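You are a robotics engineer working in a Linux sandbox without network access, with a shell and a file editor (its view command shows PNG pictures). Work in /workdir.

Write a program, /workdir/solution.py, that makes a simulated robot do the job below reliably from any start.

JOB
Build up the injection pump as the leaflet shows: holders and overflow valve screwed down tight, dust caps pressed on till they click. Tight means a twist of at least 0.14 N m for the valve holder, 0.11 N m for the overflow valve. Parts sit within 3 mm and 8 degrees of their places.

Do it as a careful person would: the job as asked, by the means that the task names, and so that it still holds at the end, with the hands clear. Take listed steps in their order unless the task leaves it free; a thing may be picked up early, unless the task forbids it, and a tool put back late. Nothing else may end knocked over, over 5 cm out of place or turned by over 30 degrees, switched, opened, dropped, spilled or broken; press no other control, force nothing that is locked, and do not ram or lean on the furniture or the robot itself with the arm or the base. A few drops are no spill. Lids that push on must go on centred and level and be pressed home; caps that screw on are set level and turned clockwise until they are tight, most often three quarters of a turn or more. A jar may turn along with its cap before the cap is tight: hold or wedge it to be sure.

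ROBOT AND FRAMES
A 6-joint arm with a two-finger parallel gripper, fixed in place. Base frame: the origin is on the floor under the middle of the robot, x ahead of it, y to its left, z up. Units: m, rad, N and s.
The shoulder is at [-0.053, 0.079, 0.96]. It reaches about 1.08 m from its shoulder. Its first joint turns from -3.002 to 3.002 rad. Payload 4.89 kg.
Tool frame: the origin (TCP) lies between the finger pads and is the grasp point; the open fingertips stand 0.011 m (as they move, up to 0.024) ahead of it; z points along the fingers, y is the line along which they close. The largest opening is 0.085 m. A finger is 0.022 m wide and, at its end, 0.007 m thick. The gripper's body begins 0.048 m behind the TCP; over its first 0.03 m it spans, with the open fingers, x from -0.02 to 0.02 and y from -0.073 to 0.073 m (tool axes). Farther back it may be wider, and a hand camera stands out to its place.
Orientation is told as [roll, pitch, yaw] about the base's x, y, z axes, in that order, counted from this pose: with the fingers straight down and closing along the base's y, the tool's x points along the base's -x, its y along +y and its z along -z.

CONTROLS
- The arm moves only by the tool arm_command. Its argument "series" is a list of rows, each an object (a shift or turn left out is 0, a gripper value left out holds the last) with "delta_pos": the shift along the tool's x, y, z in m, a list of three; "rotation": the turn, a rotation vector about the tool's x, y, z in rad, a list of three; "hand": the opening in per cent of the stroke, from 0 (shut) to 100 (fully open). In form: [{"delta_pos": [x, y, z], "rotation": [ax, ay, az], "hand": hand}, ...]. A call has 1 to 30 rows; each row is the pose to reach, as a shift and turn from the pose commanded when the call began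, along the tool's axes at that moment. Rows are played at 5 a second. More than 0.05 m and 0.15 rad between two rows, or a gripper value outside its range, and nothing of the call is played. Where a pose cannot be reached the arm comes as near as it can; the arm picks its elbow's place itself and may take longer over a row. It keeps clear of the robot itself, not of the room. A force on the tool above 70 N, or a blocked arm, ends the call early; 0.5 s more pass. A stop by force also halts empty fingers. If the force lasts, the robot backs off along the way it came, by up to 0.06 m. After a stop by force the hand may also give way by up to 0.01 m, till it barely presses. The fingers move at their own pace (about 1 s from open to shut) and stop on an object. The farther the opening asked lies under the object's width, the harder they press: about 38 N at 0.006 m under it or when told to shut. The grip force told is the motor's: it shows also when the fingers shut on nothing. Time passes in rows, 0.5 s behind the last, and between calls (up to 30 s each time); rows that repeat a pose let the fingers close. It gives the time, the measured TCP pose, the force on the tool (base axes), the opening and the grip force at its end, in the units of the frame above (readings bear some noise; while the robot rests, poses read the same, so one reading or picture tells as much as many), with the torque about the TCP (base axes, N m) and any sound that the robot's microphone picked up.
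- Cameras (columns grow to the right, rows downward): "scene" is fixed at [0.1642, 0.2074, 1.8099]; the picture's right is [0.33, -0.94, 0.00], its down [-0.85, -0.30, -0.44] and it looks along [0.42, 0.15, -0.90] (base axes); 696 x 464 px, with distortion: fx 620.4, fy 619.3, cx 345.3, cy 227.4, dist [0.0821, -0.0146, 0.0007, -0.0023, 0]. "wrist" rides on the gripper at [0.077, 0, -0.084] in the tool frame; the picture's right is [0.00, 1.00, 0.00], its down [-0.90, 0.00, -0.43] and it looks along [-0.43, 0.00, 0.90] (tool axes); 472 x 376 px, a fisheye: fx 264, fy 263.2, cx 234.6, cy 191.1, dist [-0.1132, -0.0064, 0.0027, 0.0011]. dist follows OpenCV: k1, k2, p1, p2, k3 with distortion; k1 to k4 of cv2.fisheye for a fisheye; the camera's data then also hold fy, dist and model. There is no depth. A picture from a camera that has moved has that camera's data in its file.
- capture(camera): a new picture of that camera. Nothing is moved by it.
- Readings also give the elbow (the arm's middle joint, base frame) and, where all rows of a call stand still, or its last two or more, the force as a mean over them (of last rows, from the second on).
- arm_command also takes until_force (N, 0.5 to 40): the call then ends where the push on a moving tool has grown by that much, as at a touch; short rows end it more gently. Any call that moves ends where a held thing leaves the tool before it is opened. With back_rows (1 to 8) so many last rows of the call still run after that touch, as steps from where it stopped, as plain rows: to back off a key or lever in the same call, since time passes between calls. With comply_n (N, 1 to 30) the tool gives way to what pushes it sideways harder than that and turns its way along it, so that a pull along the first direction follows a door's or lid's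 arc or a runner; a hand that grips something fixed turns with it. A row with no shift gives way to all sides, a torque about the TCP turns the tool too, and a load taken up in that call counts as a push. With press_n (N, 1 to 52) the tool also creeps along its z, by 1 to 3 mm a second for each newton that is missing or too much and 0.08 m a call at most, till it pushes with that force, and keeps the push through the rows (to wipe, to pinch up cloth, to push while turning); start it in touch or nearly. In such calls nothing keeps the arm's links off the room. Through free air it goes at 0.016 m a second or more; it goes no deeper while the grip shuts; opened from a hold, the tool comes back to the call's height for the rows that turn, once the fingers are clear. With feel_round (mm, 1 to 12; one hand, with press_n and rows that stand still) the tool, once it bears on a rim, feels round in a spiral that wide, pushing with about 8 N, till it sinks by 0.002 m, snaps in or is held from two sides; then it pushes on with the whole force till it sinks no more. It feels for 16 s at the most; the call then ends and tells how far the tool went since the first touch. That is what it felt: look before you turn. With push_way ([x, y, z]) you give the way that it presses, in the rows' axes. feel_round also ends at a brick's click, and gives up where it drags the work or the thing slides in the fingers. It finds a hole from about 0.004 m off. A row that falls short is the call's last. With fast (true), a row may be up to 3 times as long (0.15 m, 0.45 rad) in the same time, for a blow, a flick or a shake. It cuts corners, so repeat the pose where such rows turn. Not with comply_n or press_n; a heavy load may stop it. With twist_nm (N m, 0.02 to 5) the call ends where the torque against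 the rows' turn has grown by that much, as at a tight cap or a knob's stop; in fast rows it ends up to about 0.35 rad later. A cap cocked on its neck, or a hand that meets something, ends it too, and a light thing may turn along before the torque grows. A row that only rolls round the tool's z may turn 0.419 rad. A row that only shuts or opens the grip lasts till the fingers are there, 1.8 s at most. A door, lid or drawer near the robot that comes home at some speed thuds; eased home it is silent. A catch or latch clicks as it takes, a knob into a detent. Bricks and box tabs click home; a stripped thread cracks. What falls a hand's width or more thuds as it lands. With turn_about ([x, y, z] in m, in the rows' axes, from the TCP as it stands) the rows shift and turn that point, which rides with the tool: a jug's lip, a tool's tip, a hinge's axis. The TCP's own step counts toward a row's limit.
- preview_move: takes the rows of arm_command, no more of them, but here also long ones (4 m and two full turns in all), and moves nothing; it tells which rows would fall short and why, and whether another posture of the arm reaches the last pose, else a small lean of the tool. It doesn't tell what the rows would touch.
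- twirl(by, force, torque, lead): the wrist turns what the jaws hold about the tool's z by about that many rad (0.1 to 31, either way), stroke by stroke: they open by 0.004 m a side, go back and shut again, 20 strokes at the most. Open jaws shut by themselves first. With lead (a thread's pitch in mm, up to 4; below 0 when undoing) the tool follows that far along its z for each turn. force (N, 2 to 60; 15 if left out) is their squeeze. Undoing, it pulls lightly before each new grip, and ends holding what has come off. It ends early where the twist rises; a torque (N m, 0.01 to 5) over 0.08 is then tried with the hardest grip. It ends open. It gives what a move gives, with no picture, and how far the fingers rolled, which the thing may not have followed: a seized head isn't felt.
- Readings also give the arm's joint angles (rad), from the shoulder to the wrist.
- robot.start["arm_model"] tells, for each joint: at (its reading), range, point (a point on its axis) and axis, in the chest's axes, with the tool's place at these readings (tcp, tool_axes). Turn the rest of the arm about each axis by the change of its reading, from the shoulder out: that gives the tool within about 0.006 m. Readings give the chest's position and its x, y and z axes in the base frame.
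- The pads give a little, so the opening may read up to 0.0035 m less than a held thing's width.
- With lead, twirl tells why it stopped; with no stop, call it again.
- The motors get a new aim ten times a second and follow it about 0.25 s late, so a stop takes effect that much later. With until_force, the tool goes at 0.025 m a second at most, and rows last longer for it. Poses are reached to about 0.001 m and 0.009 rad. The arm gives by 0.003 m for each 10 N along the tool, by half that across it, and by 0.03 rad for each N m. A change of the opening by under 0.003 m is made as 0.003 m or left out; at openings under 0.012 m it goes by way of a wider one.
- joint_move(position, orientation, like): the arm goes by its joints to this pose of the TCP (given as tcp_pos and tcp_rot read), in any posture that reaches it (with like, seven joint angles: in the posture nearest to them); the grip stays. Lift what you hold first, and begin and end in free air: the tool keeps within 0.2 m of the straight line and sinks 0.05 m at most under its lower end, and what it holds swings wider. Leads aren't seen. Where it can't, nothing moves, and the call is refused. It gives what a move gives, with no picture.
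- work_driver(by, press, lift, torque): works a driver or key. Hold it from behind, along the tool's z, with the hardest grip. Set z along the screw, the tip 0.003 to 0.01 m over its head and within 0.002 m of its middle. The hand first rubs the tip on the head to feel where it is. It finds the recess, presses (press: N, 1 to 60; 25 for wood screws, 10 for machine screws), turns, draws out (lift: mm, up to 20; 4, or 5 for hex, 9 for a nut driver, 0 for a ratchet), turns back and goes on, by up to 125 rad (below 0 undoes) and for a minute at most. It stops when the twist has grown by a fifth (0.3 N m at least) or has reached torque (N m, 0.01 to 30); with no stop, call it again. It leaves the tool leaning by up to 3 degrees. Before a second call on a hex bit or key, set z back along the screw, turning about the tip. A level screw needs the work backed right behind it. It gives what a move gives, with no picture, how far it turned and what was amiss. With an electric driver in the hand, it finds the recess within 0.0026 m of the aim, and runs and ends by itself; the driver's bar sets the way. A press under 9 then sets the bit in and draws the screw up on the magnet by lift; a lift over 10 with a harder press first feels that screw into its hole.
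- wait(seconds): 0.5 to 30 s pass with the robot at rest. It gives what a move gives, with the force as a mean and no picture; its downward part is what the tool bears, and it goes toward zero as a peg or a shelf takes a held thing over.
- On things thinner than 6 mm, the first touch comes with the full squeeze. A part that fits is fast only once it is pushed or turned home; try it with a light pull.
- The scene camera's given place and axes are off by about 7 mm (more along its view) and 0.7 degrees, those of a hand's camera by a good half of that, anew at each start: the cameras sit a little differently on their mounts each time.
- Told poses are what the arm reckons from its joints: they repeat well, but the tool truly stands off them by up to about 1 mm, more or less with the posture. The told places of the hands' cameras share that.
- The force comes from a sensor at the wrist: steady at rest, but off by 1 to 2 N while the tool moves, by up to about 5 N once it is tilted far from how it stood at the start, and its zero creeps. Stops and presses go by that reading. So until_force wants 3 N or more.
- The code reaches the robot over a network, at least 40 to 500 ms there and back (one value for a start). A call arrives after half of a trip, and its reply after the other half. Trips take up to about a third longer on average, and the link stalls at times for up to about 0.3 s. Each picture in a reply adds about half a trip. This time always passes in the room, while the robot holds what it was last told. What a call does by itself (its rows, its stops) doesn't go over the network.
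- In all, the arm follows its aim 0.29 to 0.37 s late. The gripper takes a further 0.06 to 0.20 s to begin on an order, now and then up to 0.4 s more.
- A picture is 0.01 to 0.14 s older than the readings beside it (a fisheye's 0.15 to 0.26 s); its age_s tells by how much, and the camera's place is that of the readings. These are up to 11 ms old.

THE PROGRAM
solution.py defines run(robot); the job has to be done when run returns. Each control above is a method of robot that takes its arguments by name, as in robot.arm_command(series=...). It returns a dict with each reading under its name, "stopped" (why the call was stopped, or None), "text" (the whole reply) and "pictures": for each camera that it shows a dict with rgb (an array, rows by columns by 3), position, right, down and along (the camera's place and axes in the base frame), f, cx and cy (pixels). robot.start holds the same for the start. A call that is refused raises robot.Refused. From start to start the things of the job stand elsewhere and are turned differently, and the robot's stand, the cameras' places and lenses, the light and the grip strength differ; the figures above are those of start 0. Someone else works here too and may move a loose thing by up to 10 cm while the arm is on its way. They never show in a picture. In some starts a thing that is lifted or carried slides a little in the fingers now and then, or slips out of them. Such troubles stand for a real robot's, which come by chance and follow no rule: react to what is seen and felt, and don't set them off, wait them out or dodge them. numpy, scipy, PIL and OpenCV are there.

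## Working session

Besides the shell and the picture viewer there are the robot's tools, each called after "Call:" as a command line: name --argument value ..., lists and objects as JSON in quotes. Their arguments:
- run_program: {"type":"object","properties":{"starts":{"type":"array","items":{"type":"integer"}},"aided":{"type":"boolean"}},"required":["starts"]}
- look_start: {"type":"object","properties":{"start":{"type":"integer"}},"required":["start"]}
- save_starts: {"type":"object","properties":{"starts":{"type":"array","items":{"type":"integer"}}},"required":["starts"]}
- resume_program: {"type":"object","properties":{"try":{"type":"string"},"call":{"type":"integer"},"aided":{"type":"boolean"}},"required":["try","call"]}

Start 0 reads:
clock: 0.0
tcp_pos: [0.1715, 0.3959, 1.073]
tcp_rot: [0.0, 0.0, 0.0]
contact_force: [0.0, 0.0, 0.0]
torque: [0.0, 0.0, 0.0]
opening: 0.0851
gripper_force: 0.1
joint angles: [0.965, -0.236, 0.0, 1.955, 1.721, 1.571, 0.965]
elbow: [-0.0021, -0.0769, 1.3731]
chest position: [0.0, -0.0001, 0.9599]
chest axes: [[1.0, 0.0, 0.0], [0.0, 1.0, 0.0], [0.0, 0.0, 1.0]]
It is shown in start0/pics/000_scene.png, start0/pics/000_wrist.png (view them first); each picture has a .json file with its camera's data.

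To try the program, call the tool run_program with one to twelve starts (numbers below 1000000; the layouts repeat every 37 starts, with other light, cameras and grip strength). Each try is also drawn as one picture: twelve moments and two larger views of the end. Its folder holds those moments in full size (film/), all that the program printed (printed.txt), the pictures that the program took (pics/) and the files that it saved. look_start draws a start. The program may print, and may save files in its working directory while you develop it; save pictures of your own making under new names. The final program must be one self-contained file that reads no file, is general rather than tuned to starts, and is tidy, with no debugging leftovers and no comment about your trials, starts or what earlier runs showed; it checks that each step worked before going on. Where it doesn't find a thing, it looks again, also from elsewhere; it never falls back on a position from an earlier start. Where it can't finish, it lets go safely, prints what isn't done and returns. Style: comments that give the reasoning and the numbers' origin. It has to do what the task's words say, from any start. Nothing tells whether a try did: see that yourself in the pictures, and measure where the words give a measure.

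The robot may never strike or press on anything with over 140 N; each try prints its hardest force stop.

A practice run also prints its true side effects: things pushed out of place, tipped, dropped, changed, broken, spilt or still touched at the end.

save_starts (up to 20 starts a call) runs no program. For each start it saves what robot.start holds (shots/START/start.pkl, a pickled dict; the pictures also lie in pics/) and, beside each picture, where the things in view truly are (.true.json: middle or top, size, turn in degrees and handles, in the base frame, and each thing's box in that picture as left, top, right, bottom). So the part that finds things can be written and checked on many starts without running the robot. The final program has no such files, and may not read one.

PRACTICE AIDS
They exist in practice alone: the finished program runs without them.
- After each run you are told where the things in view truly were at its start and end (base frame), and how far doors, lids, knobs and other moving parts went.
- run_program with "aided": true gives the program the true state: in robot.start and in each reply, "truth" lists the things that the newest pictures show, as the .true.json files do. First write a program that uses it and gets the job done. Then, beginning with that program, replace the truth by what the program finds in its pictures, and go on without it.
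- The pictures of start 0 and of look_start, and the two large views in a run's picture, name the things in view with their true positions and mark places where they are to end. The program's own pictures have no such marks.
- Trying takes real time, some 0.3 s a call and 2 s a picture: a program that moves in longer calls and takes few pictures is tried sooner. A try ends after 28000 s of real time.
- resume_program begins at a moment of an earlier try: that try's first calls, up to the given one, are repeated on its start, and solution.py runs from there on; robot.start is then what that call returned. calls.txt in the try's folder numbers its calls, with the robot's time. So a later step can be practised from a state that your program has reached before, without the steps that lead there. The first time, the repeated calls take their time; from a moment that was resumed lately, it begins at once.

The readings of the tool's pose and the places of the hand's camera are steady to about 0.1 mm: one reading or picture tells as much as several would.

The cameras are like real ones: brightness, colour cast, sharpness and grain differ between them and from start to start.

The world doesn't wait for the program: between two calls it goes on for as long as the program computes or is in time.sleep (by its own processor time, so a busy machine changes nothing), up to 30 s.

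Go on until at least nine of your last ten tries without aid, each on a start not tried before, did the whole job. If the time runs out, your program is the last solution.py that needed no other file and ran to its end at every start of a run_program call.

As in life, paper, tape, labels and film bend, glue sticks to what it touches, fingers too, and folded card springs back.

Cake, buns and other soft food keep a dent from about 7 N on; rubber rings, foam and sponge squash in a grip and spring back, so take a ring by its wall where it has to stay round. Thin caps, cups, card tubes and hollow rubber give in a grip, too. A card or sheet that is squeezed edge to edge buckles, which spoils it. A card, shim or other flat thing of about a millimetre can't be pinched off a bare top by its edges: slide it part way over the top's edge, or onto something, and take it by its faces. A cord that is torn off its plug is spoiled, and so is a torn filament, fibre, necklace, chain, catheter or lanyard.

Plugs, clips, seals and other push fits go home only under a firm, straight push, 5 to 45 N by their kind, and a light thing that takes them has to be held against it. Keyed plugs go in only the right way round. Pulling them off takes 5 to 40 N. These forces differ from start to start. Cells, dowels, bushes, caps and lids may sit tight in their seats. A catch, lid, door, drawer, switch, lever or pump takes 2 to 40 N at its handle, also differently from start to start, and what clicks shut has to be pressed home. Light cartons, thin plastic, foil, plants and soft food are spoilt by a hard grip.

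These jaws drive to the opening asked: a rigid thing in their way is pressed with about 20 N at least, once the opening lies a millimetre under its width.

```bash
cd /workdir; ls -laR . | head -50; cat start0/pics/*.json; nproc; free -g; python3 -c "import cv2, numpy, scipy; print(cv2.__version__, numpy.__version__, scipy.__version__)"
```

```text
.:
total 16
drwxr-xr-x  4 agent agent 4096 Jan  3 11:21 .
drwxr-xr-x 22 root  root  4096 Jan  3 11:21 ..
drwxr-xr-x  2 agent agent 4096 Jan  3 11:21 pics
drwxr-xr-x  3 agent agent 4096 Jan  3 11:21 start0

./pics:
total 8
drwxr-xr-x 2 agent agent 4096 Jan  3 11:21 .
drwxr-xr-x 4 agent agent 4096 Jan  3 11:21 ..

./start0:
total 12
drwxr-xr-x 3 agent agent 4096 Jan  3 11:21 .
drwxr-xr-x 4 agent agent 4096 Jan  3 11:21 ..
drwxr-xr-x 2 agent agent 4096 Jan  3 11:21 pics

./start0/pics:
total 720
drwxr-xr-x 2 agent agent   4096 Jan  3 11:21 .
drwxr-xr-x 3 agent agent   4096 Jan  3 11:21 ..
-rw-r--r-- 1 agent agent    276 Jan  1  1970 000_scene.json
-rw-r--r-- 1 agent agent 463245 Jan  1  1970 000_scene.png
-rw-r--r-- 1 agent agent    273 Jan  1  1970 000_wrist.json
-rw-r--r-- 1 agent agent 252518 Jan  1  1970 000_wrist.png
{"position": [0.1642, 0.2074, 1.8099], "right": [0.3346, -0.9424, 0.0], "down": [-0.8456, -0.3002, -0.4414], "along": [0.4159, 0.1477, -0.8973], "f": 620.4, "cx": 345.3, "cy": 227.4, "fy": 619.3, "dist": [0.0821, -0.0146, 0.0007, -0.0023, 0], "model": "radial", "age_s": 0.08}{"position": [0.0937, 0.3953, 1.1582], "right": [0.0022, 1.0, 0.0004], "down": [0.9021, -0.0021, 0.4315], "along": [0.4315, -0.0006, -0.9021], "f": 264.0, "cx": 234.6, "cy": 191.1, "fy": 263.2, "dist": [-0.1132, -0.0064, 0.0027, 0.0011], "model": "fisheye", "age_s": 0.172}2
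               total        used        free      shared  buff/cache   available
Mem:               3           0           3           0           0           3
Swap:              0           0           0
4.12.0 2.3.5 1.16.1
```

View /workdir/start0/pics/000_scene.png

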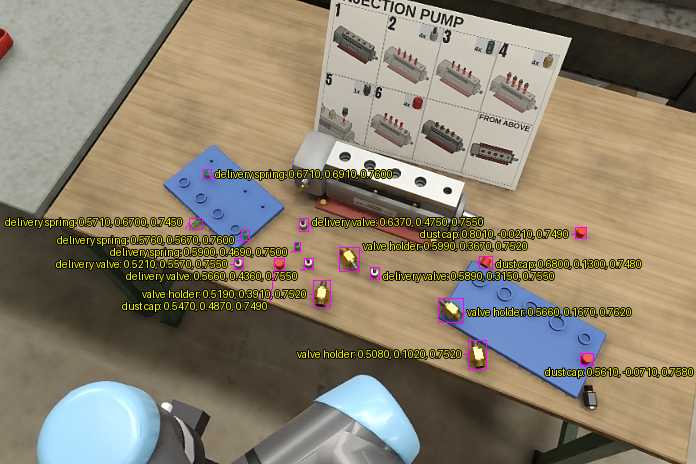

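View /workdir/start0/pics/000_wrist.png

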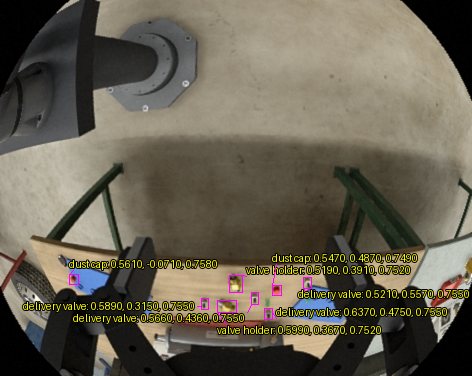

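Call:
save_starts --starts '[0,1,2,3,4,5,6,7,8,9,10,11,12,13,14,15,16,17,18,19]'

```text
shots/0: start.pkl, pics/000_scene.true.json, pics/000_wrist.true.json
shots/1: start.pkl, pics/000_scene.true.json, pics/000_wrist.true.json
shots/2: start.pkl, pics/000_scene.true.json, pics/000_wrist.true.json
shots/3: start.pkl, pics/000_scene.true.json, pics/000_wrist.true.json
shots/4: start.pkl, pics/000_scene.true.json, pics/000_wrist.true.json
shots/5: start.pkl, pics/000_scene.true.json, pics/000_wrist.true.json
shots/6: start.pkl, pics/000_scene.true.json, pics/000_wrist.true.json
shots/7: start.pkl, pics/000_scene.true.json, pics/000_wrist.true.json
shots/8: start.pkl, pics/000_scene.true.json, pics/000_wrist.true.json
shots/9: start.pkl, pics/000_scene.true.json, pics/000_wrist.true.json
shots/10: start.pkl, pics/000_scene.true.json, pics/000_wrist.true.json
shots/11: start.pkl, pics/000_scene.true.json, pics/000_wrist.true.json
shots/12: start.pkl, pics/000_scene.true.json, pics/000_wrist.true.json
shots/13: start.pkl, pics/000_scene.true.json, pics/000_wrist.true.json
shots/14: start.pkl, pics/000_scene.true.json, pics/000_wrist.true.json
shots/15: start.pkl, pics/000_scene.true.json, pics/000_wrist.true.json
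shots/16: start.pkl, pics/000_scene.true.json, pics/000_wrist.true.json
shots/17: start.pkl, pics/000_scene.true.json, pics/000_wrist.true.json
shots/18: start.pkl, pics/000_scene.true.json, pics/000_wrist.true.json
shots/19: start.pkl, pics/000_scene.true.json, pics/000_wrist.true.json
```

```bash
cd /workdir; ls -R shots/0; cat shots/0/pics/000_scene.true.json; echo; python3 -c "
import pickle
s=pickle.load(open('shots/0/start.pkl','rb'))
for k,v in s.items():
    if k=='pictures':
        for c,p in v.items(): print(c,{kk:(vv if kk!='rgb' else vv.shape) for kk,vv in p.items()})
    else: print(k,repr(v))
"
```

```text
shots/0:
pics
start.pkl

shots/0/pics:
000_scene.json
000_scene.png
000_scene.true.json
000_wrist.json
000_wrist.png
000_wrist.true.json
{"time_s": 0.0, "things": [{"name": "delivery valve", "centre": [0.566, 0.436, 0.755], "size": [0.015, 0.015, 0.03], "yaw": -146.0, "tilt": 0, "foot_top_z": [0.74, 0.77], "box": [304, 258, 313, 269]}, {"name": "delivery spring", "centre": [0.571, 0.67, 0.745], "size": [0.011, 0.01, 0.021], "yaw": -114.0, "tilt": 90, "foot_top_z": [0.738, 0.752], "box": [189, 218, 202, 229]}, {"name": "delivery valve", "centre": [0.521, 0.557, 0.755], "size": [0.015, 0.015, 0.03], "yaw": 92.0, "tilt": 0, "foot_top_z": [0.74, 0.77], "box": [234, 258, 243, 269]}, {"name": "delivery spring", "centre": [0.671, 0.691, 0.76], "size": [0.011, 0.01, 0.021], "yaw": -153.0, "tilt": 0, "foot_top_z": [0.75, 0.771], "box": [203, 169, 211, 179]}, {"name": "delivery valve", "centre": [0.637, 0.475, 0.755], "size": [0.015, 0.015, 0.03], "yaw": 159.0, "tilt": 0, "foot_top_z": [0.74, 0.77], "box": [299, 218, 308, 231]}, {"name": "delivery spring", "centre": [0.576, 0.567, 0.76], "size": [0.011, 0.01, 0.021], "yaw": 36.0, "tilt": 0, "foot_top_z": [0.75,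 0.771], "box": [241, 230, 249, 240]}, {"name": "delivery valve", "centre": [0.589, 0.315, 0.755], "size": [0.015, 0.015, 0.03], "yaw": 49.0, "tilt": 0, "foot_top_z": [0.74, 0.77], "box": [370, 267, 379, 279]}, {"name": "delivery spring", "centre": [0.59, 0.469, 0.75], "size": [0.011, 0.01, 0.021], "yaw": 141.0, "tilt": 0, "foot_top_z": [0.74, 0.761], "box": [294, 242, 300, 251]}, {"name": "valve holder", "centre": [0.519, 0.391, 0.752], "size": [0.028, 0.024, 0.046], "yaw": 103.0, "tilt": 90, "foot_top_z": [0.74, 0.764], "box": [313, 280, 330, 307]}, {"name": "dust cap", "centre": [0.547, 0.487, 0.749], "size": [0.017, 0.017, 0.017], "yaw": 30.0, "tilt": 0, "foot_top_z": [0.74, 0.757], "box": [274, 258, 284, 270]}, {"name": "valve holder", "centre": [0.599, 0.367, 0.752], "size": [0.028, 0.024, 0.046], "yaw": -37.0, "tilt": 90, "foot_top_z": [0.74, 0.764], "box": [339, 247, 359, 271]}, {"name": "dust cap", "centre": [0.801, -0.021, 0.749], "size": [0.017, 0.017, 0.017], "yaw": -10.0, "tilt": 0, "foot_top_z": [0.74, 0.757], "box": [575, 227, 586, 238]}, {"name": "valve holder", "centre": [0.566, 0.167, 0.762], "size": [0.028, 0.024, 0.046], "yaw": 153.0, "tilt": 90, "foot_top_z": [0.75, 0.774], "box": [438, 298, 463, 322]}, {"name": "dust cap", "centre": [0.68, 0.13, 0.748], "size": [0.017, 0.017, 0.017], "yaw": -103.0, "tilt": 88, "foot_top_z": [0.74, 0.757], "box": [479, 256, 492, 268]}, {"name": "valve holder", "centre": [0.508, 0.102, 0.752], "size": [0.028, 0.024, 0.046], "yaw": 116.0, "tilt": 90, "foot_top_z": [0.74, 0.764], "box": [468, 340, 486, 369]}, {"name": "dust cap", "centre": [0.561, -0.071, 0.758], "size": [0.017, 0.017, 0.017], "yaw": 0.0, "tilt": 0, "foot_top_z": [0.75, 0.767], "box": [580, 353, 593, 365]}]}
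stopped None
text 'clock: 0.0\ntcp_pos: [0.1715, 0.3959, 1.073]\ntcp_rot: [0.0, 0.0, 0.0]\ncontact_force: [0.0, 0.0, 0.0]\ntorque: [0.0, 0.0, 0.0]\nopening: 0.0851\ngripper_force: 0.1\njoint angles: [0.965, -0.236, 0.0, 1.955, 1.721, 1.571, 0.965]\nelbow: [-0.0021, -0.0769, 1.3731]\nchest position: [0.0, -0.0001, 0.9599]\nchest axes: [[1.0, 0.0, 0.0], [0.0, 1.0, 0.0], [0.0, 0.0, 1.0]]'
clock 0.0
tcp_pos [0.1715, 0.3959, 1.073]
tcp_rot [0.0, 0.0, 0.0]
contact_force [0.0, 0.0, 0.0]
torque [0.0, 0.0, 0.0]
opening 0.0851
gripper_force 0.1
joint angles [0.965, -0.236, 0.0, 1.955, 1.721, 1.571, 0.965]
elbow [-0.0021, -0.0769, 1.3731]
chest position [0.0, -0.0001, 0.9599]
chest axes [[1.0, 0.0, 0.0], [0.0, 1.0, 0.0], [0.0, 0.0, 1.0]]
scene {'position': array([0.1642, 0.2074, 1.8099]), 'right': array([ 0.3346, -0.9424,  0.    ]), 'down': array([-0.8456, -0.3002, -0.4414]), 'along': array([ 0.4159,  0.1477, -0.8973]), 'f': 620.4, 'cx': 345.3, 'cy': 227.4, 'fy': 619.3, 'dist': array([ 0.0821, -0.0146,  0.0007, -0.0023,  0.    ]), 'model': 'radial', 'age_s': 0.08, 'rgb': (464, 696, 3)}
wrist {'position': array([0.0937, 0.3953, 1.1582]), 'right': array([2.2e-03, 1.0e+00, 4.0e-04]), 'down': array([ 0.9021, -0.0021,  0.4315]), 'along': array([ 4.315e-01, -6.000e-04, -9.021e-01]), 'f': 264.0, 'cx': 234.6, 'cy': 191.1, 'fy': 263.2, 'dist': array([-0.1132, -0.0064,  0.0027,  0.0011]), 'model': 'fisheye', 'age_s': 0.172, 'rgb': (376, 472, 3)}
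arm_model {'at': [0.96464, -0.23492, 0.0, 1.95529, 1.72107, 1.57115, 0.96482], 'range': [[-2.96706, 2.96706], [-1.65806, 1.95477], [0.0, 0.0], [0.03491, 2.86234], [-1.15192, 4.76475], [-2.96706, 2.96706], [-3.05433, 3.05433]], 'point': [[0.06, 0.0, 0.0], [-0.0534, 0.0786, 0.0], [-0.0534, 0.0786, 0.0], [-0.0021, -0.0773, 0.4133], [0.2187, 0.2413, 0.355], [0.1143, 0.3136, 0.355], [0.1713, 0.3958, 0.255]], 'axis': [[0.0, 0.0, 1.0], [-0.8219, 0.5696, 0.0], [0.0, 0.0, 0.0], [-0.8219, 0.5696, 0.0], [0.8219, -0.5696, 0.0], [-0.5696, -0.8219, -0.0008], [0.0007, 0.0005, -1.0]], 'slides': [False, False, False, False, False, False, False], 'tcp': [0.1714, 0.3959, 0.113], 'tool_axes': [[-1.0, 0.0, -0.0007], [0.0, 1.0, 0.0005], [0.0007, 0.0005, -1.0]]}
```

```bash
cd /workdir; mkdir -p v; python3 -c "
import cv2,numpy as np
im=cv2.imread('shots/0/pics/000_scene.png')
cv2.imwrite('v/a.png',cv2.resize(im[0:260,280:600],None,fx=4,fy=4,interpolation=cv2.INTER_CUBIC))
cv2.imwrite('v/b.png',cv2.resize(im[130:430,150:630],None,fx=3,fy=3,interpolation=cv2.INTER_CUBIC))
ims=[cv2.imread(f'shots/{i}/pics/000_scene.png') for i in range(1,7)]
cv2.imwrite('v/c.png',np.vstack([np.hstack(ims[i:i+2]) for i in (0,2,4)]))
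"
```

```text
(no output)
```

View /workdir/v/a.png

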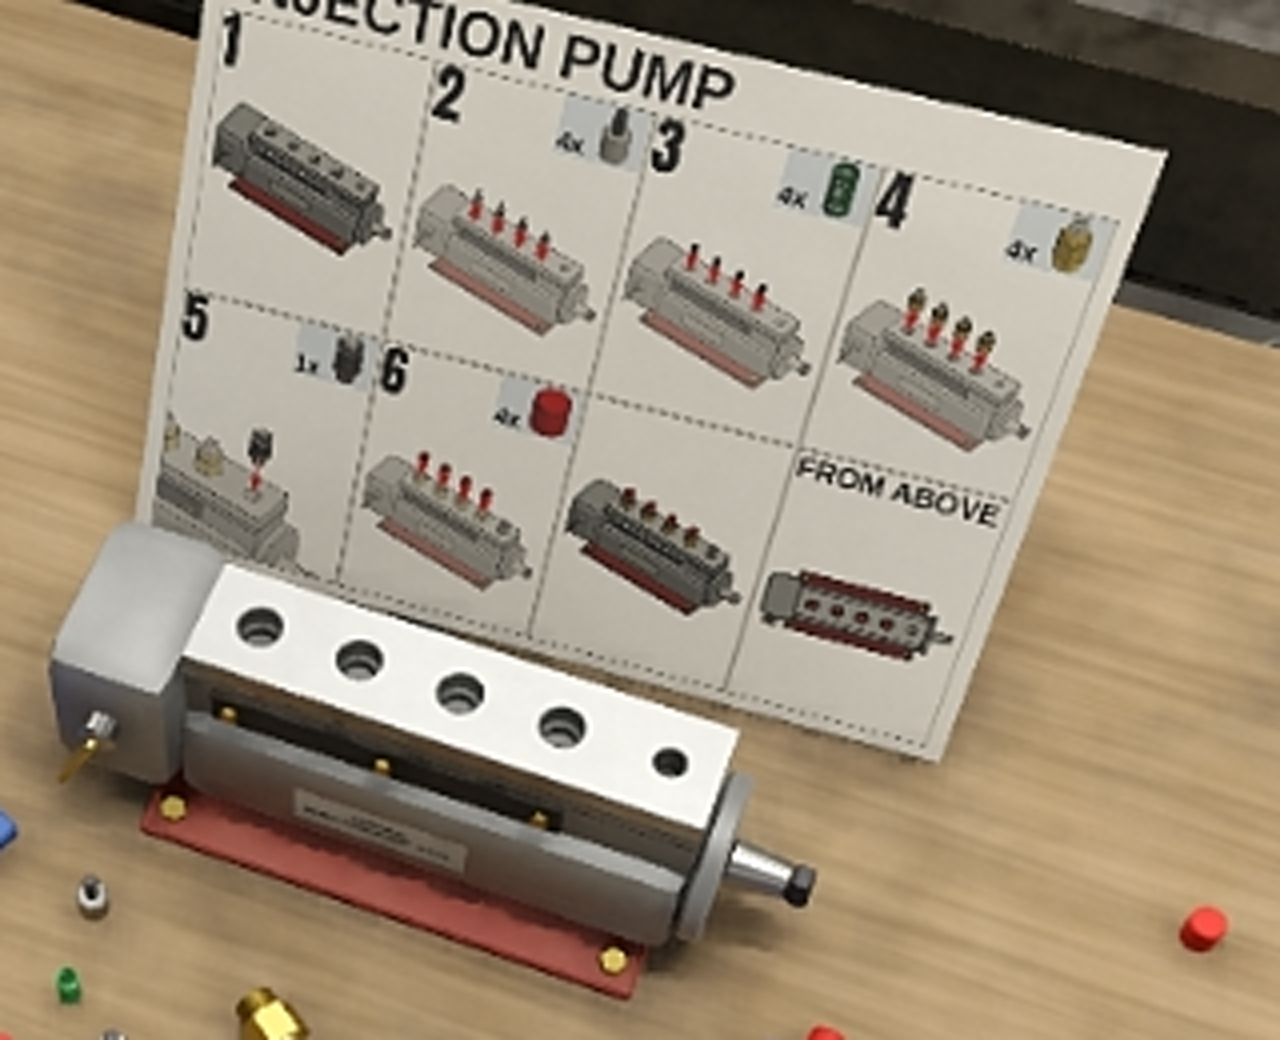

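View /workdir/v/b.png

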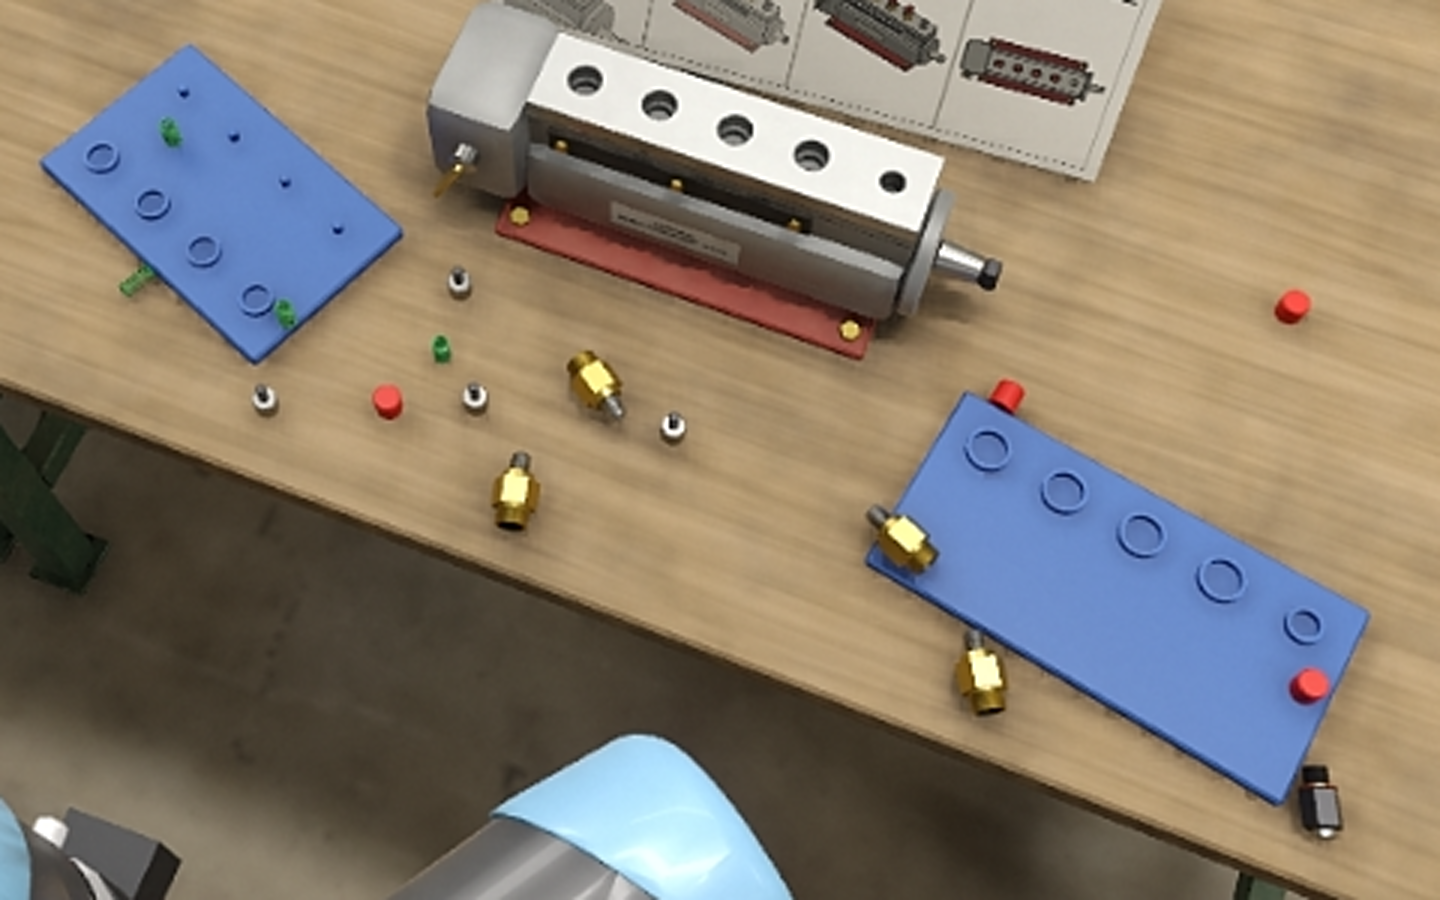

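View /workdir/v/c.png

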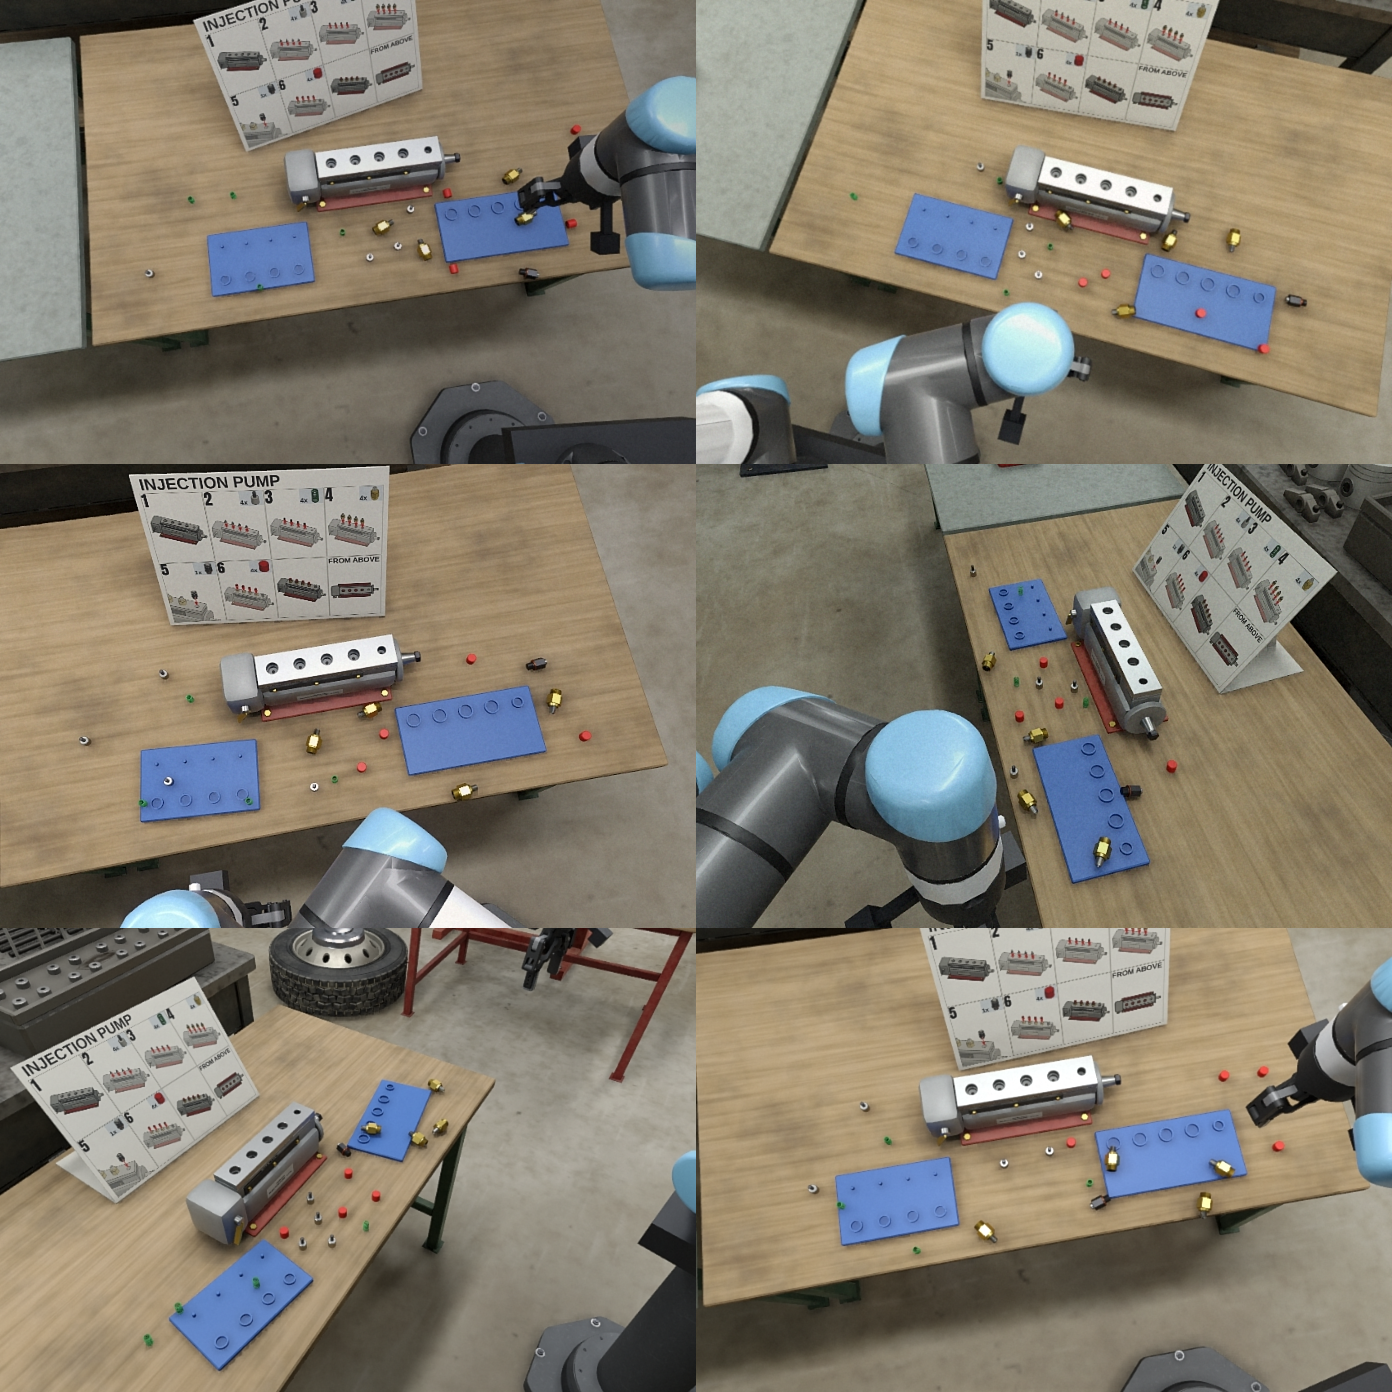

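Call:
save_starts --starts '[20,21,22,23,24,25,26,27,28,29,30,31,32,33,34,35,36]'

```text
shots/20: start.pkl, pics/000_scene.true.json, pics/000_wrist.true.json
shots/21: start.pkl, pics/000_scene.true.json, pics/000_wrist.true.json
shots/22: start.pkl, pics/000_scene.true.json, pics/000_wrist.true.json
shots/23: start.pkl, pics/000_scene.true.json, pics/000_wrist.true.json
shots/24: start.pkl, pics/000_scene.true.json, pics/000_wrist.true.json
shots/25: start.pkl, pics/000_scene.true.json, pics/000_wrist.true.json
shots/26: start.pkl, pics/000_scene.true.json, pics/000_wrist.true.json
shots/27: start.pkl, pics/000_scene.true.json, pics/000_wrist.true.json
shots/28: start.pkl, pics/000_scene.true.json, pics/000_wrist.true.json
shots/29: start.pkl, pics/000_scene.true.json, pics/000_wrist.true.json
shots/30: start.pkl, pics/000_scene.true.json, pics/000_wrist.true.json
shots/31: start.pkl, pics/000_scene.true.json, pics/000_wrist.true.json
shots/32: start.pkl, pics/000_scene.true.json, pics/000_wrist.true.json
shots/33: start.pkl, pics/000_scene.true.json, pics/000_wrist.true.json
shots/34: start.pkl, pics/000_scene.true.json, pics/000_wrist.true.json
shots/35: start.pkl, pics/000_scene.true.json, pics/000_wrist.true.json
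shots/36: start.pkl, pics/000_scene.true.json, pics/000_wrist.true.json
```

```bash
cd /workdir; python3 -c "
import json,pickle,collections
for i in range(37):
    t=json.load(open(f'shots/{i}/pics/000_scene.true.json'))['things']
    s=pickle.load(open(f'shots/{i}/start.pkl','rb'))
    d=collections.defaultdict(list)
    for x in t: d[x['name']].append(x['tilt'])
    print(i, s['tcp_pos'], s['tcp_rot'], s['chest position'], dict(d), min(x['foot_top_z'][0] for x in t))
    print('    ', s['joint angles'], s['pictures']['scene']['position'], s['pictures']['scene']['f'], s['pictures']['scene']['rgb'].shape, s['pictures']['wrist']['f'],s['pictures']['wrist']['rgb'].shape, s['pictures']['wrist']['model'])
"
```

```text
0 [0.1715, 0.3959, 1.073] [0.0, 0.0, 0.0] [0.0, -0.0001, 0.9599] {'delivery valve': [0, 0, 0, 0], 'delivery spring': [90, 0, 0, 0], 'valve holder': [90, 90, 90, 90], 'dust cap': [0, 0, 88, 0]} 0.738
     [0.965, -0.236, 0.0, 1.955, 1.721, 1.571, 0.965] [0.1642 0.2074 1.8099] 620.4 (464, 696, 3) 264.0 (376, 472, 3) fisheye
1 [0.4961, 0.0985, 1.1199] [0.0, 0.0, 0.0] [-0.0, -0.0001, 0.9601] {'delivery valve': [0, 0, 0, 0], 'delivery spring': [0, 0, 0, 0], 'valve holder': [90, 90, 90, 90], 'dust cap': [89, 89, 89, 0]} 0.736
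     [-0.082, -0.154, 0.0, 1.772, 1.618, 1.571, -0.084] [0.277  0.4381 1.9076] 558.8 (464, 696, 3) 264.0 (376, 472, 3) fisheye
2 [0.3844, -0.3146, 1.1012] [-0.002, 0.0, 0.0] [-0.0, 0.0, 0.9599] {'delivery valve': [0, 0, 0, 0], 'delivery spring': [0, 0, 0, 0], 'valve holder': [90, 90, 90, 111], 'dust cap': [0, 0, 0, 0]} 0.734
     [-1.07, -0.14, 0.0, 1.806, 1.67, 1.573, -1.072] [ 0.3649 -0.3242  1.8705] 571.6 (464, 696, 3) 264.0 (376, 472, 3) fisheye
3 [0.3275, 0.4534, 1.1002] [0.0, 0.0, -0.002] [0.0001, -0.0001, 0.9601] {'delivery valve': [0, 0, 0, 0], 'delivery spring': [0, 0, 0, 0], 'valve holder': [90, 90, 90, 90], 'dust cap': [0, 0, 0, 0]} 0.74
     [0.78, 0.045, 0.0, 1.634, 1.679, 1.571, 0.782] [0.3585 0.3203 1.8749] 620.4 (464, 696, 3) 264.0 (376, 472, 3) fisheye
4 [0.4772, -0.2814, 1.0382] [0.0, 0.0, 0.0] [0.0001, -0.0001, 0.96] {'delivery valve': [0, 0, 0, 0], 'delivery spring': [0, 0, 0], 'valve holder': [90, 90, 90, 90], 'dust cap': [0, 0, 0, 0], 'overflow valve': [106]} 0.739
     [-0.862, 0.017, 0.0, 1.824, 1.841, 1.571, -0.862] [ 0.4551 -0.4821  1.6203] 570.0 (464, 696, 3) 264.0 (376, 472, 3) fisheye
5 [0.5588, -0.0479, 1.0681] [0.0, -0.002, 0.0] [-0.0, 0.0001, 0.9601] {'delivery valve': [0, 0, 0, 0], 'delivery spring': [0, 0, 0, 0], 'valve holder': [90, 81, 90, 90], 'dust cap': [0, 0, 0, 0]} 0.734
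     [-0.367, -0.005, 0.0, 1.768, 1.765, 1.571, -0.367] [0.1604 0.9453 1.5556] 524.5 (464, 696, 3) 264.0 (376, 472, 3) fisheye
6 [0.5469, -0.1238, 1.1238] [0.002, 0.0, 0.0] [0.0, -0.0, 0.9599] {'delivery valve': [0, 0, 0, 0], 'delivery spring': [0, 0, 0, 0], 'valve holder': [90, 90, 90, 90], 'dust cap': [0, 0, 0, 0]} 0.74
     [-0.52, -0.017, 0.0, 1.637, 1.62, 1.571, -0.52] [0.4113 0.2685 1.8642] 620.4 (464, 696, 3) 264.0 (376, 472, 3) fisheye
7 [0.0437, -0.543, 1.062] [0.002, 0.0, 0.0] [0.0, 0.0, 0.9601] {'delivery valve': [0, 0, 0, 0], 'delivery spring': [0, 0, 0, 0], 'valve holder': [90, 87, 90, 90], 'dust cap': [0, 0, 0, 0]} 0.733
     [-1.85, 0.101, 0.0, 1.672, 1.772, 1.571, -1.85] [ 0.2973 -0.2684  1.8096] 620.4 (464, 696, 3) 264.0 (376, 472, 3) fisheye
8 [0.5732, 0.0375, 1.1193] [0.0, 0.0, 0.0] [0.0001, 0.0002, 0.9602] {'delivery valve': [0, 0, 90, 0], 'delivery spring': [0, 0, 0, 0], 'valve holder': [90, 90, 90, 90], 'dust cap': [90, 0, 0, 0]} 0.734
     [-0.19, 0.012, 0.0, 1.62, 1.632, 1.571, -0.192] [0.259  0.2875 1.7729] 580.2 (464, 696, 3) 264.0 (376, 472, 3) fisheye
9 [0.5887, -0.0697, 1.117] [-0.002, -0.002, 0.002] [0.0001, -0.0001, 0.96] {'delivery valve': [0, 0, 0, 0], 'delivery spring': [0, 0, 0, 0], 'valve holder': [90, 90, 90, 90], 'dust cap': [0, 0, 0, 0]} 0.74
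     [-0.384, 0.058, 0.0, 1.578, 1.637, 1.573, -0.386] [0.3708 0.3099 1.8492] 560.4 (464, 696, 3) 264.0 (376, 472, 3) fisheye
10 [0.6038, -0.0488, 1.0443] [0.0, -0.002, 0.0] [-0.0, 0.0, 0.9601] {'delivery valve': [0, 90, 0, 0], 'delivery spring': [0, 0, 0, 0], 'valve holder': [90, 90, 90, 90], 'dust cap': [0, 0, 0, 0]} 0.737
     [-0.339, 0.115, 0.0, 1.703, 1.82, 1.569, -0.339] [0.4805 0.0547 1.8531] 552.9 (464, 696, 3) 264.0 (376, 472, 3) fisheye
11 [0.5599, -0.0255, 1.0774] [0.0, 0.0, 0.0] [-0.0, -0.0002, 0.9599] {'delivery valve': [0, 0, 0, 0], 'delivery spring': [0, 0, 0, 0], 'valve holder': [87, 90, 90, 90], 'dust cap': [0, 0, 90, 0]} 0.738
     [-0.323, -0.01, 0.0, 1.749, 1.74, 1.571, -0.321] [-0.0043  0.8608  1.4112] 563.6 (464, 696, 3) 264.0 (376, 472, 3) fisheye
12 [0.4462, 0.2305, 1.1394] [-0.002, -0.002, 0.003] [0.0001, -0.0001, 0.96] {'delivery valve': [0, 0, 0, 0], 'delivery spring': [0, 0, 0, 0], 'valve holder': [90, 90, 90, 90], 'dust cap': [0, 0, 0, 0]} 0.74
     [0.237, -0.148, 0.0, 1.717, 1.571, 1.573, 0.234] [0.1402 1.1311 1.163 ] 580.4 (464, 696, 3) 264.0 (376, 472, 3) fisheye
13 [0.3953, 0.356, 1.0785] [0.0, 0.0, -0.001] [-0.0001, -0.0, 0.9599] {'delivery valve': [0, 90, 0, 0], 'delivery spring': [0, 0, 0], 'valve holder': [90, 90, 90, 90], 'dust cap': [0, 0, 0, 0], 'overflow valve': [90]} 0.735
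     [0.538, -0.038, 0.0, 1.773, 1.735, 1.571, 0.539] [ 0.2881 -0.2044  1.6875] 497.0 (464, 696, 3) 264.0 (376, 472, 3) fisheye
14 [0.2663, 0.3521, 1.1481] [0.002, 0.0, 0.004] [-0.0001, -0.0001, 0.9601] {'delivery valve': [0, 0, 0, 0], 'delivery spring': [0, 0, 0, 0], 'valve holder': [90, 90, 90, 90], 'dust cap': [0, 0, 0, 0]} 0.734
     [0.705, -0.253, 0.0, 1.777, 1.524, 1.569, 0.702] [0.1539 0.7974 1.5788] 586.3 (464, 696, 3) 264.0 (376, 472, 3) fisheye
15 [0.5058, 0.3119, 1.1027] [0.0, -0.002, 0.0] [0.0001, -0.0001, 0.9599] {'delivery valve': [90, 0, 90, 0], 'delivery spring': [0, 0, 0, 0], 'valve holder': [90, 90, 90, 90], 'dust cap': [0, 0, 0, 0]} 0.737
     [0.361, 0.087, 0.0, 1.583, 1.672, 1.571, 0.361] [0.6977 0.9607 1.5691] 548.2 (464, 696, 3) 264.0 (376, 472, 3) fisheye
16 [0.4289, -0.2934, 1.1161] [0.0, 0.0, 0.0] [0.0001, 0.0, 0.9597] {'delivery valve': [0, 0, 0, 0], 'delivery spring': [0], 'valve holder': [90, 114, 90, 90], 'dust cap': [0, 0, 0, 0], 'overflow valve': [90], 'parts board': [0]} 0.734
     [-0.96, -0.093, 0.0, 1.726, 1.634, 1.571, -0.96] [ 0.3214 -0.4829  1.8673] 438.8 (464, 696, 3) 264.0 (376, 472, 3) fisheye
17 [0.589, -0.1623, 1.1076] [-0.002, 0.0, 0.002] [0.0001, -0.0001, 0.9601] {'delivery valve': [0, 0, 0, 0], 'delivery spring': [0, 0, 0, 0], 'valve holder': [90, 90, 90, 90], 'dust cap': [0, 0, 89, 0]} 0.736
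     [-0.543, 0.108, 0.0, 1.546, 1.656, 1.571, -0.543] [0.1442 0.8029 1.5232] 549.0 (464, 696, 3) 264.0 (376, 472, 3) fisheye
18 [0.5844, 0.1687, 1.1427] [0.002, 0.001, 0.003] [0.0, 0.0001, 0.9601] {'delivery valve': [0, 0, 0, 0], 'delivery spring': [0, 0, 0, 0], 'valve holder': [90, 90, 90, 110], 'dust cap': [0, 0, 0, 0]} 0.734
     [0.065, 0.099, 0.0, 1.466, 1.564, 1.569, 0.063] [-0.0815  0.7528  1.472 ] 493.9 (464, 696, 3) 264.0 (376, 472, 3) fisheye
19 [0.2285, 0.5287, 1.1421] [0.0, 0.0, 0.0] [-0.0001, -0.0002, 0.96] {'delivery valve': [0, 0, 0, 0], 'delivery spring': [0, 90, 0, 0], 'valve holder': [90, 90, 90, 90], 'dust cap': [0, 0, 0, 0]} 0.738
     [1.019, 0.11, 0.0, 1.456, 1.566, 1.571, 1.019] [0.4425 0.2027 1.9084] 546.5 (464, 696, 3) 264.0 (376, 472, 3) fisheye
20 [0.3754, 0.2828, 1.0934] [0.0, 0.0, 0.002] [-0.0001, 0.0, 0.96] {'delivery valve': [0, 0, 0, 0], 'delivery spring': [0, 0, 0, 0], 'valve holder': [90, 90, 90, 90], 'dust cap': [0, 0, 0, 0]} 0.74
     [0.41, -0.208, 0.0, 1.881, 1.674, 1.571, 0.408] [ 0.1849 -0.4384  1.4441] 501.3 (464, 696, 3) 264.0 (376, 472, 3) fisheye
21 [0.5219, 0.2573, 1.1285] [0.0, 0.0, 0.0] [-0.0001, -0.0002, 0.9601] {'delivery valve': [0, 0, 0, 0], 'delivery spring': [0, 0, 0, 0], 'valve holder': [90, 90, 101, 107], 'dust cap': [0, 0, 0, 0]} 0.735
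     [0.251, 0.045, 0.0, 1.56, 1.607, 1.571, 0.251] [0.5147 0.0233 1.8296] 620.4 (464, 696, 3) 264.0 (376, 472, 3) fisheye
22 [0.5236, 0.192, 1.1371] [0.0, 0.0, 0.0] [0.0002, -0.0001, 0.9598] {'delivery valve': [0, 0, 0, 0], 'delivery spring': [0, 0, 0, 0], 'valve holder': [90, 90, 90, 90], 'dust cap': [0, 0, 0, 0]} 0.734
     [0.122, -0.021, 0.0, 1.606, 1.587, 1.571, 0.122] [0.5041 0.3319 1.8267] 566.2 (464, 696, 3) 264.0 (376, 472, 3) fisheye
23 [0.525, 0.1953, 1.0531] [0.0, 0.0, 0.002] [-0.0001, 0.0001, 0.96] {'delivery valve': [0, 0, 0, 0], 'delivery spring': [0, 0, 0, 0], 'valve holder': [90, 90, 90, 90], 'dust cap': [0, 0, 0, 0]} 0.74
     [0.129, 0.012, 0.0, 1.789, 1.801, 1.571, 0.127] [0.2034 0.8498 1.6674] 552.9 (464, 696, 3) 264.0 (376, 472, 3) fisheye
24 [0.5239, 0.2761, 1.082] [0.0, 0.0, 0.0] [-0.0, -0.0, 0.9599] {'delivery valve': [0, 0, 0, 0], 'delivery spring': [0, 0, 0, 0], 'valve holder': [90, 90, 90, 90], 'dust cap': [0, 0, 180, 0]} 0.74
     [0.286, 0.084, 0.0, 1.641, 1.724, 1.571, 0.286] [-0.0619 -0.2876  1.2265] 563.3 (464, 696, 3) 264.0 (376, 472, 3) fisheye
25 [0.1716, 0.476, 1.0419] [0.0, 0.0, 0.0] [-0.0002, -0.0002, 0.9601] {'delivery valve': [0, 90, 0, 90], 'delivery spring': [0, 0, 0, 0], 'valve holder': [110, 90, 90, 90], 'dust cap': [0, 0, 0, 0]} 0.734
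     [1.063, -0.021, 0.0, 1.852, 1.831, 1.571, 1.063] [0.3744 0.4103 1.8644] 617.6 (464, 696, 3) 264.0 (376, 472, 3) fisheye
26 [0.56, -0.0086, 1.1041] [-0.002, 0.002, -0.002] [0.0003, -0.0, 0.9598] {'delivery valve': [0, 0, 0, 90], 'delivery spring': [0, 90, 0, 0], 'valve holder': [90, 90, 90, 90], 'dust cap': [0, 0, 0, 0]} 0.738
     [-0.288, -0.019, 0.0, 1.688, 1.669, 1.573, -0.286] [0.3431 0.2267 1.8676] 620.4 (464, 696, 3) 264.0 (376, 472, 3) fisheye
27 [0.3994, -0.4514, 1.0471] [-0.002, -0.002, 0.002] [-0.0, -0.0002, 0.9599] {'delivery valve': [0, 0, 0, 0], 'delivery spring': [0, 0, 90, 0], 'valve holder': [85, 90, 90, 90], 'dust cap': [0, 0, 0, 0]} 0.736
     [-1.166, 0.157, 0.0, 1.646, 1.806, 1.571, -1.168] [0.3054 0.015  1.8279] 555.1 (464, 696, 3) 264.0 (376, 472, 3) fisheye
28 [0.5455, 0.1289, 1.1098] [0.0, -0.002, 0.002] [-0.0002, 0.0001, 0.96] {'delivery valve': [0, 0, 0, 0], 'delivery spring': [0, 0, 0, 0], 'valve holder': [90, 90, 90, 90], 'dust cap': [0, 0, 0, 0]} 0.74
     [-0.01, -0.016, 0.0, 1.67, 1.656, 1.571, -0.012] [0.6272 0.3628 1.79  ] 529.3 (464, 696, 3) 264.0 (376, 472, 3) fisheye
29 [0.5636, -0.2007, 1.0888] [0.0, 0.0, 0.0] [0.0001, 0.0001, 0.96] {'delivery valve': [0, 0, 0, 0], 'delivery spring': [0, 0, 0, 0], 'valve holder': [90, 90, 90, 90], 'dust cap': [0, 0, 0, 0]} 0.74
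     [-0.63, 0.087, 0.0, 1.618, 1.705, 1.571, -0.63] [0.3567 0.1481 1.8438] 547.7 (464, 696, 3) 264.0 (376, 472, 3) fisheye
30 [0.2987, 0.3618, 1.0991] [0.0, 0.0, 0.0] [-0.0001, 0.0, 0.9602] {'delivery valve': [0, 0, 0, 0], 'delivery spring': [0, 0, 0, 0], 'valve holder': [90, 90, 90, 90], 'dust cap': [0, 0, 0, 0]} 0.734
     [0.674, -0.185, 0.0, 1.848, 1.663, 1.571, 0.674] [0.1721 1.104  1.1525] 545.7 (464, 696, 3) 264.0 (376, 472, 3) fisheye
31 [0.5517, -0.0992, 1.121] [0.0, 0.0, 0.0] [-0.0, 0.0001, 0.9601] {'delivery valve': [0, 0, 0, 0], 'delivery spring': [0, 0, 0, 0], 'valve holder': [90, 90, 90, 90], 'dust cap': [0, 0, 0, 0]} 0.74
     [-0.469, -0.019, 0.0, 1.646, 1.627, 1.571, -0.469] [0.3845 0.15   1.8289] 564.8 (464, 696, 3) 264.0 (376, 472, 3) fisheye
32 [0.3843, 0.4979, 1.1077] [0.0, 0.0, 0.0] [0.0, 0.0001, 0.9599] {'delivery valve': [90, 0, 91, 0], 'delivery spring': [90, 0, 0, 0], 'valve holder': [90, 90, 90, 90], 'dust cap': [0, 0, 0, 0]} 0.734
     [0.766, 0.208, 0.0, 1.429, 1.639, 1.571, 0.766] [0.5233 0.2329 1.8373] 603.8 (464, 696, 3) 264.0 (376, 472, 3) fisheye
33 [0.1487, 0.4567, 1.1088] [0.0, 0.0, 0.0] [0.0, -0.0, 0.9599] {'delivery valve': [0, 0, 0, 0], 'delivery spring': [0, 0, 0, 0], 'valve holder': [90, 83, 90, 90], 'dust cap': [0, 0, 0, 0]} 0.739
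     [1.087, -0.106, 0.0, 1.759, 1.653, 1.571, 1.087] [ 0.6821 -0.3643  1.5433] 477.5 (464, 696, 3) 264.0 (376, 472, 3) fisheye
34 [0.5899, 0.0798, 1.1403] [0.0, 0.0, 0.0] [0.0, -0.0001, 0.9598] {'delivery valve': [0, 0, 90, 0], 'delivery spring': [0, 0, 0, 0], 'valve holder': [90, 90, 97, 90], 'dust cap': [0, 0, 90, 0]} 0.737
     [-0.103, 0.063, 0.0, 1.511, 1.576, 1.571, -0.103] [0.2094 0.3649 1.8439] 584.8 (464, 696, 3) 264.0 (376, 472, 3) fisheye
35 [0.5266, 0.0352, 1.0607] [0.0, 0.0, 0.0] [0.0001, 0.0001, 0.9599] {'delivery valve': [0, 0, 0, 0], 'delivery spring': [0, 0, 0, 0], 'valve holder': [90, 90, 90, 90], 'dust cap': [0, 0, 0, 0]} 0.74
     [-0.215, -0.082, 0.0, 1.862, 1.778, 1.571, -0.215] [0.4653 0.0038 1.8302] 620.4 (464, 696, 3) 264.0 (376, 472, 3) fisheye
36 [0.2806, 0.3729, 1.0539] [0.0, 0.0, 0.002] [0.0, -0.0, 0.9599] {'delivery valve': [0, 0, 0, 0], 'delivery spring': [0, 90, 0, 0], 'valve holder': [83, 90, 90, 90], 'dust cap': [0, 0, 0, 0]} 0.738
     [0.723, -0.168, 0.0, 1.953, 1.785, 1.571, 0.721] [0.2366 0.2005 1.8088] 606.3 (464, 696, 3) 264.0 (376, 472, 3) fisheye
```

```bash
cd /workdir; python3 -c "
import cv2,numpy as np
for k in range(5):
    ims=[cv2.imread(f'shots/{i}/pics/000_scene.png') for i in range(7+6*k,13+6*k)]
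    for j,im in enumerate(ims): cv2.putText(im,str(7+6*k+j),(5,25),0,0.9,(0,255,255),2)
    cv2.imwrite(f'v/c{k}.png',np.vstack([np.hstack(ims[i:i+2]) for i in (0,2,4)]))
import json
seen={}
for i in range(37):
  for c in ('scene','wrist'):
    for x in json.load(open(f'shots/{i}/pics/000_{c}.true.json'))['things']:
        if x['name'] not in seen or x['name'] not in ('delivery valve','delivery spring','valve holder','dust cap'): print(i,c,x)
        seen[x['name']]=1
"
```

```text
0 scene {'name': 'delivery valve', 'centre': [0.566, 0.436, 0.755], 'size': [0.015, 0.015, 0.03], 'yaw': -146.0, 'tilt': 0, 'foot_top_z': [0.74, 0.77], 'box': [304, 258, 313, 269]}
0 scene {'name': 'delivery spring', 'centre': [0.571, 0.67, 0.745], 'size': [0.011, 0.01, 0.021], 'yaw': -114.0, 'tilt': 90, 'foot_top_z': [0.738, 0.752], 'box': [189, 218, 202, 229]}
0 scene {'name': 'valve holder', 'centre': [0.519, 0.391, 0.752], 'size': [0.028, 0.024, 0.046], 'yaw': 103.0, 'tilt': 90, 'foot_top_z': [0.74, 0.764], 'box': [313, 280, 330, 307]}
0 scene {'name': 'dust cap', 'centre': [0.547, 0.487, 0.749], 'size': [0.017, 0.017, 0.017], 'yaw': 30.0, 'tilt': 0, 'foot_top_z': [0.74, 0.757], 'box': [274, 258, 284, 270]}
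4 scene {'name': 'overflow valve', 'centre': [0.816, -0.099, 0.753], 'size': [0.022, 0.019, 0.038], 'yaw': 73.0, 'tilt': 106, 'foot_top_z': [0.739, 0.767], 'box': [424, 321, 447, 333]}
4 wrist {'name': 'overflow valve', 'centre': [0.816, -0.099, 0.753], 'size': [0.022, 0.019, 0.038], 'yaw': 73.0, 'tilt': 106, 'foot_top_z': [0.739, 0.767], 'box': [310, 281, 326, 295]}
13 scene {'name': 'overflow valve', 'centre': [0.576, -0.038, 0.749], 'size': [0.022, 0.019, 0.038], 'yaw': -12.0, 'tilt': 90, 'foot_top_z': [0.735, 0.764], 'box': [393, 355, 410, 376]}
13 wrist {'name': 'overflow valve', 'centre': [0.576, -0.038, 0.749], 'size': [0.022, 0.019, 0.038], 'yaw': -12.0, 'tilt': 90, 'foot_top_z': [0.735, 0.764], 'box': [59, 212, 72, 222]}
16 scene {'name': 'overflow valve', 'centre': [0.35, -0.659, 0.749], 'size': [0.022, 0.019, 0.038], 'yaw': 103.0, 'tilt': 90, 'foot_top_z': [0.74, 0.759], 'box': [410, 348, 419, 365]}
16 scene {'name': 'parts board', 'centre': [0.585, -0.152, 0.749], 'size': [0.21, 0.13, 0.018], 'yaw': -104.0, 'tilt': 0, 'foot_top_z': [0.74, 0.758], 'box': [227, 173, 296, 244]}
16 wrist {'name': 'overflow valve', 'centre': [0.35, -0.659, 0.749], 'size': [0.022, 0.019, 0.038], 'yaw': 103.0, 'tilt': 90, 'foot_top_z': [0.74, 0.759], 'box': [58, 87, 74, 110]}
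16 wrist {'name': 'parts board', 'centre': [0.585, -0.152, 0.749], 'size': [0.21, 0.13, 0.018], 'yaw': -104.0, 'tilt': 0, 'foot_top_z': [0.74, 0.758], 'box': [249, 156, 359, 237]}
```

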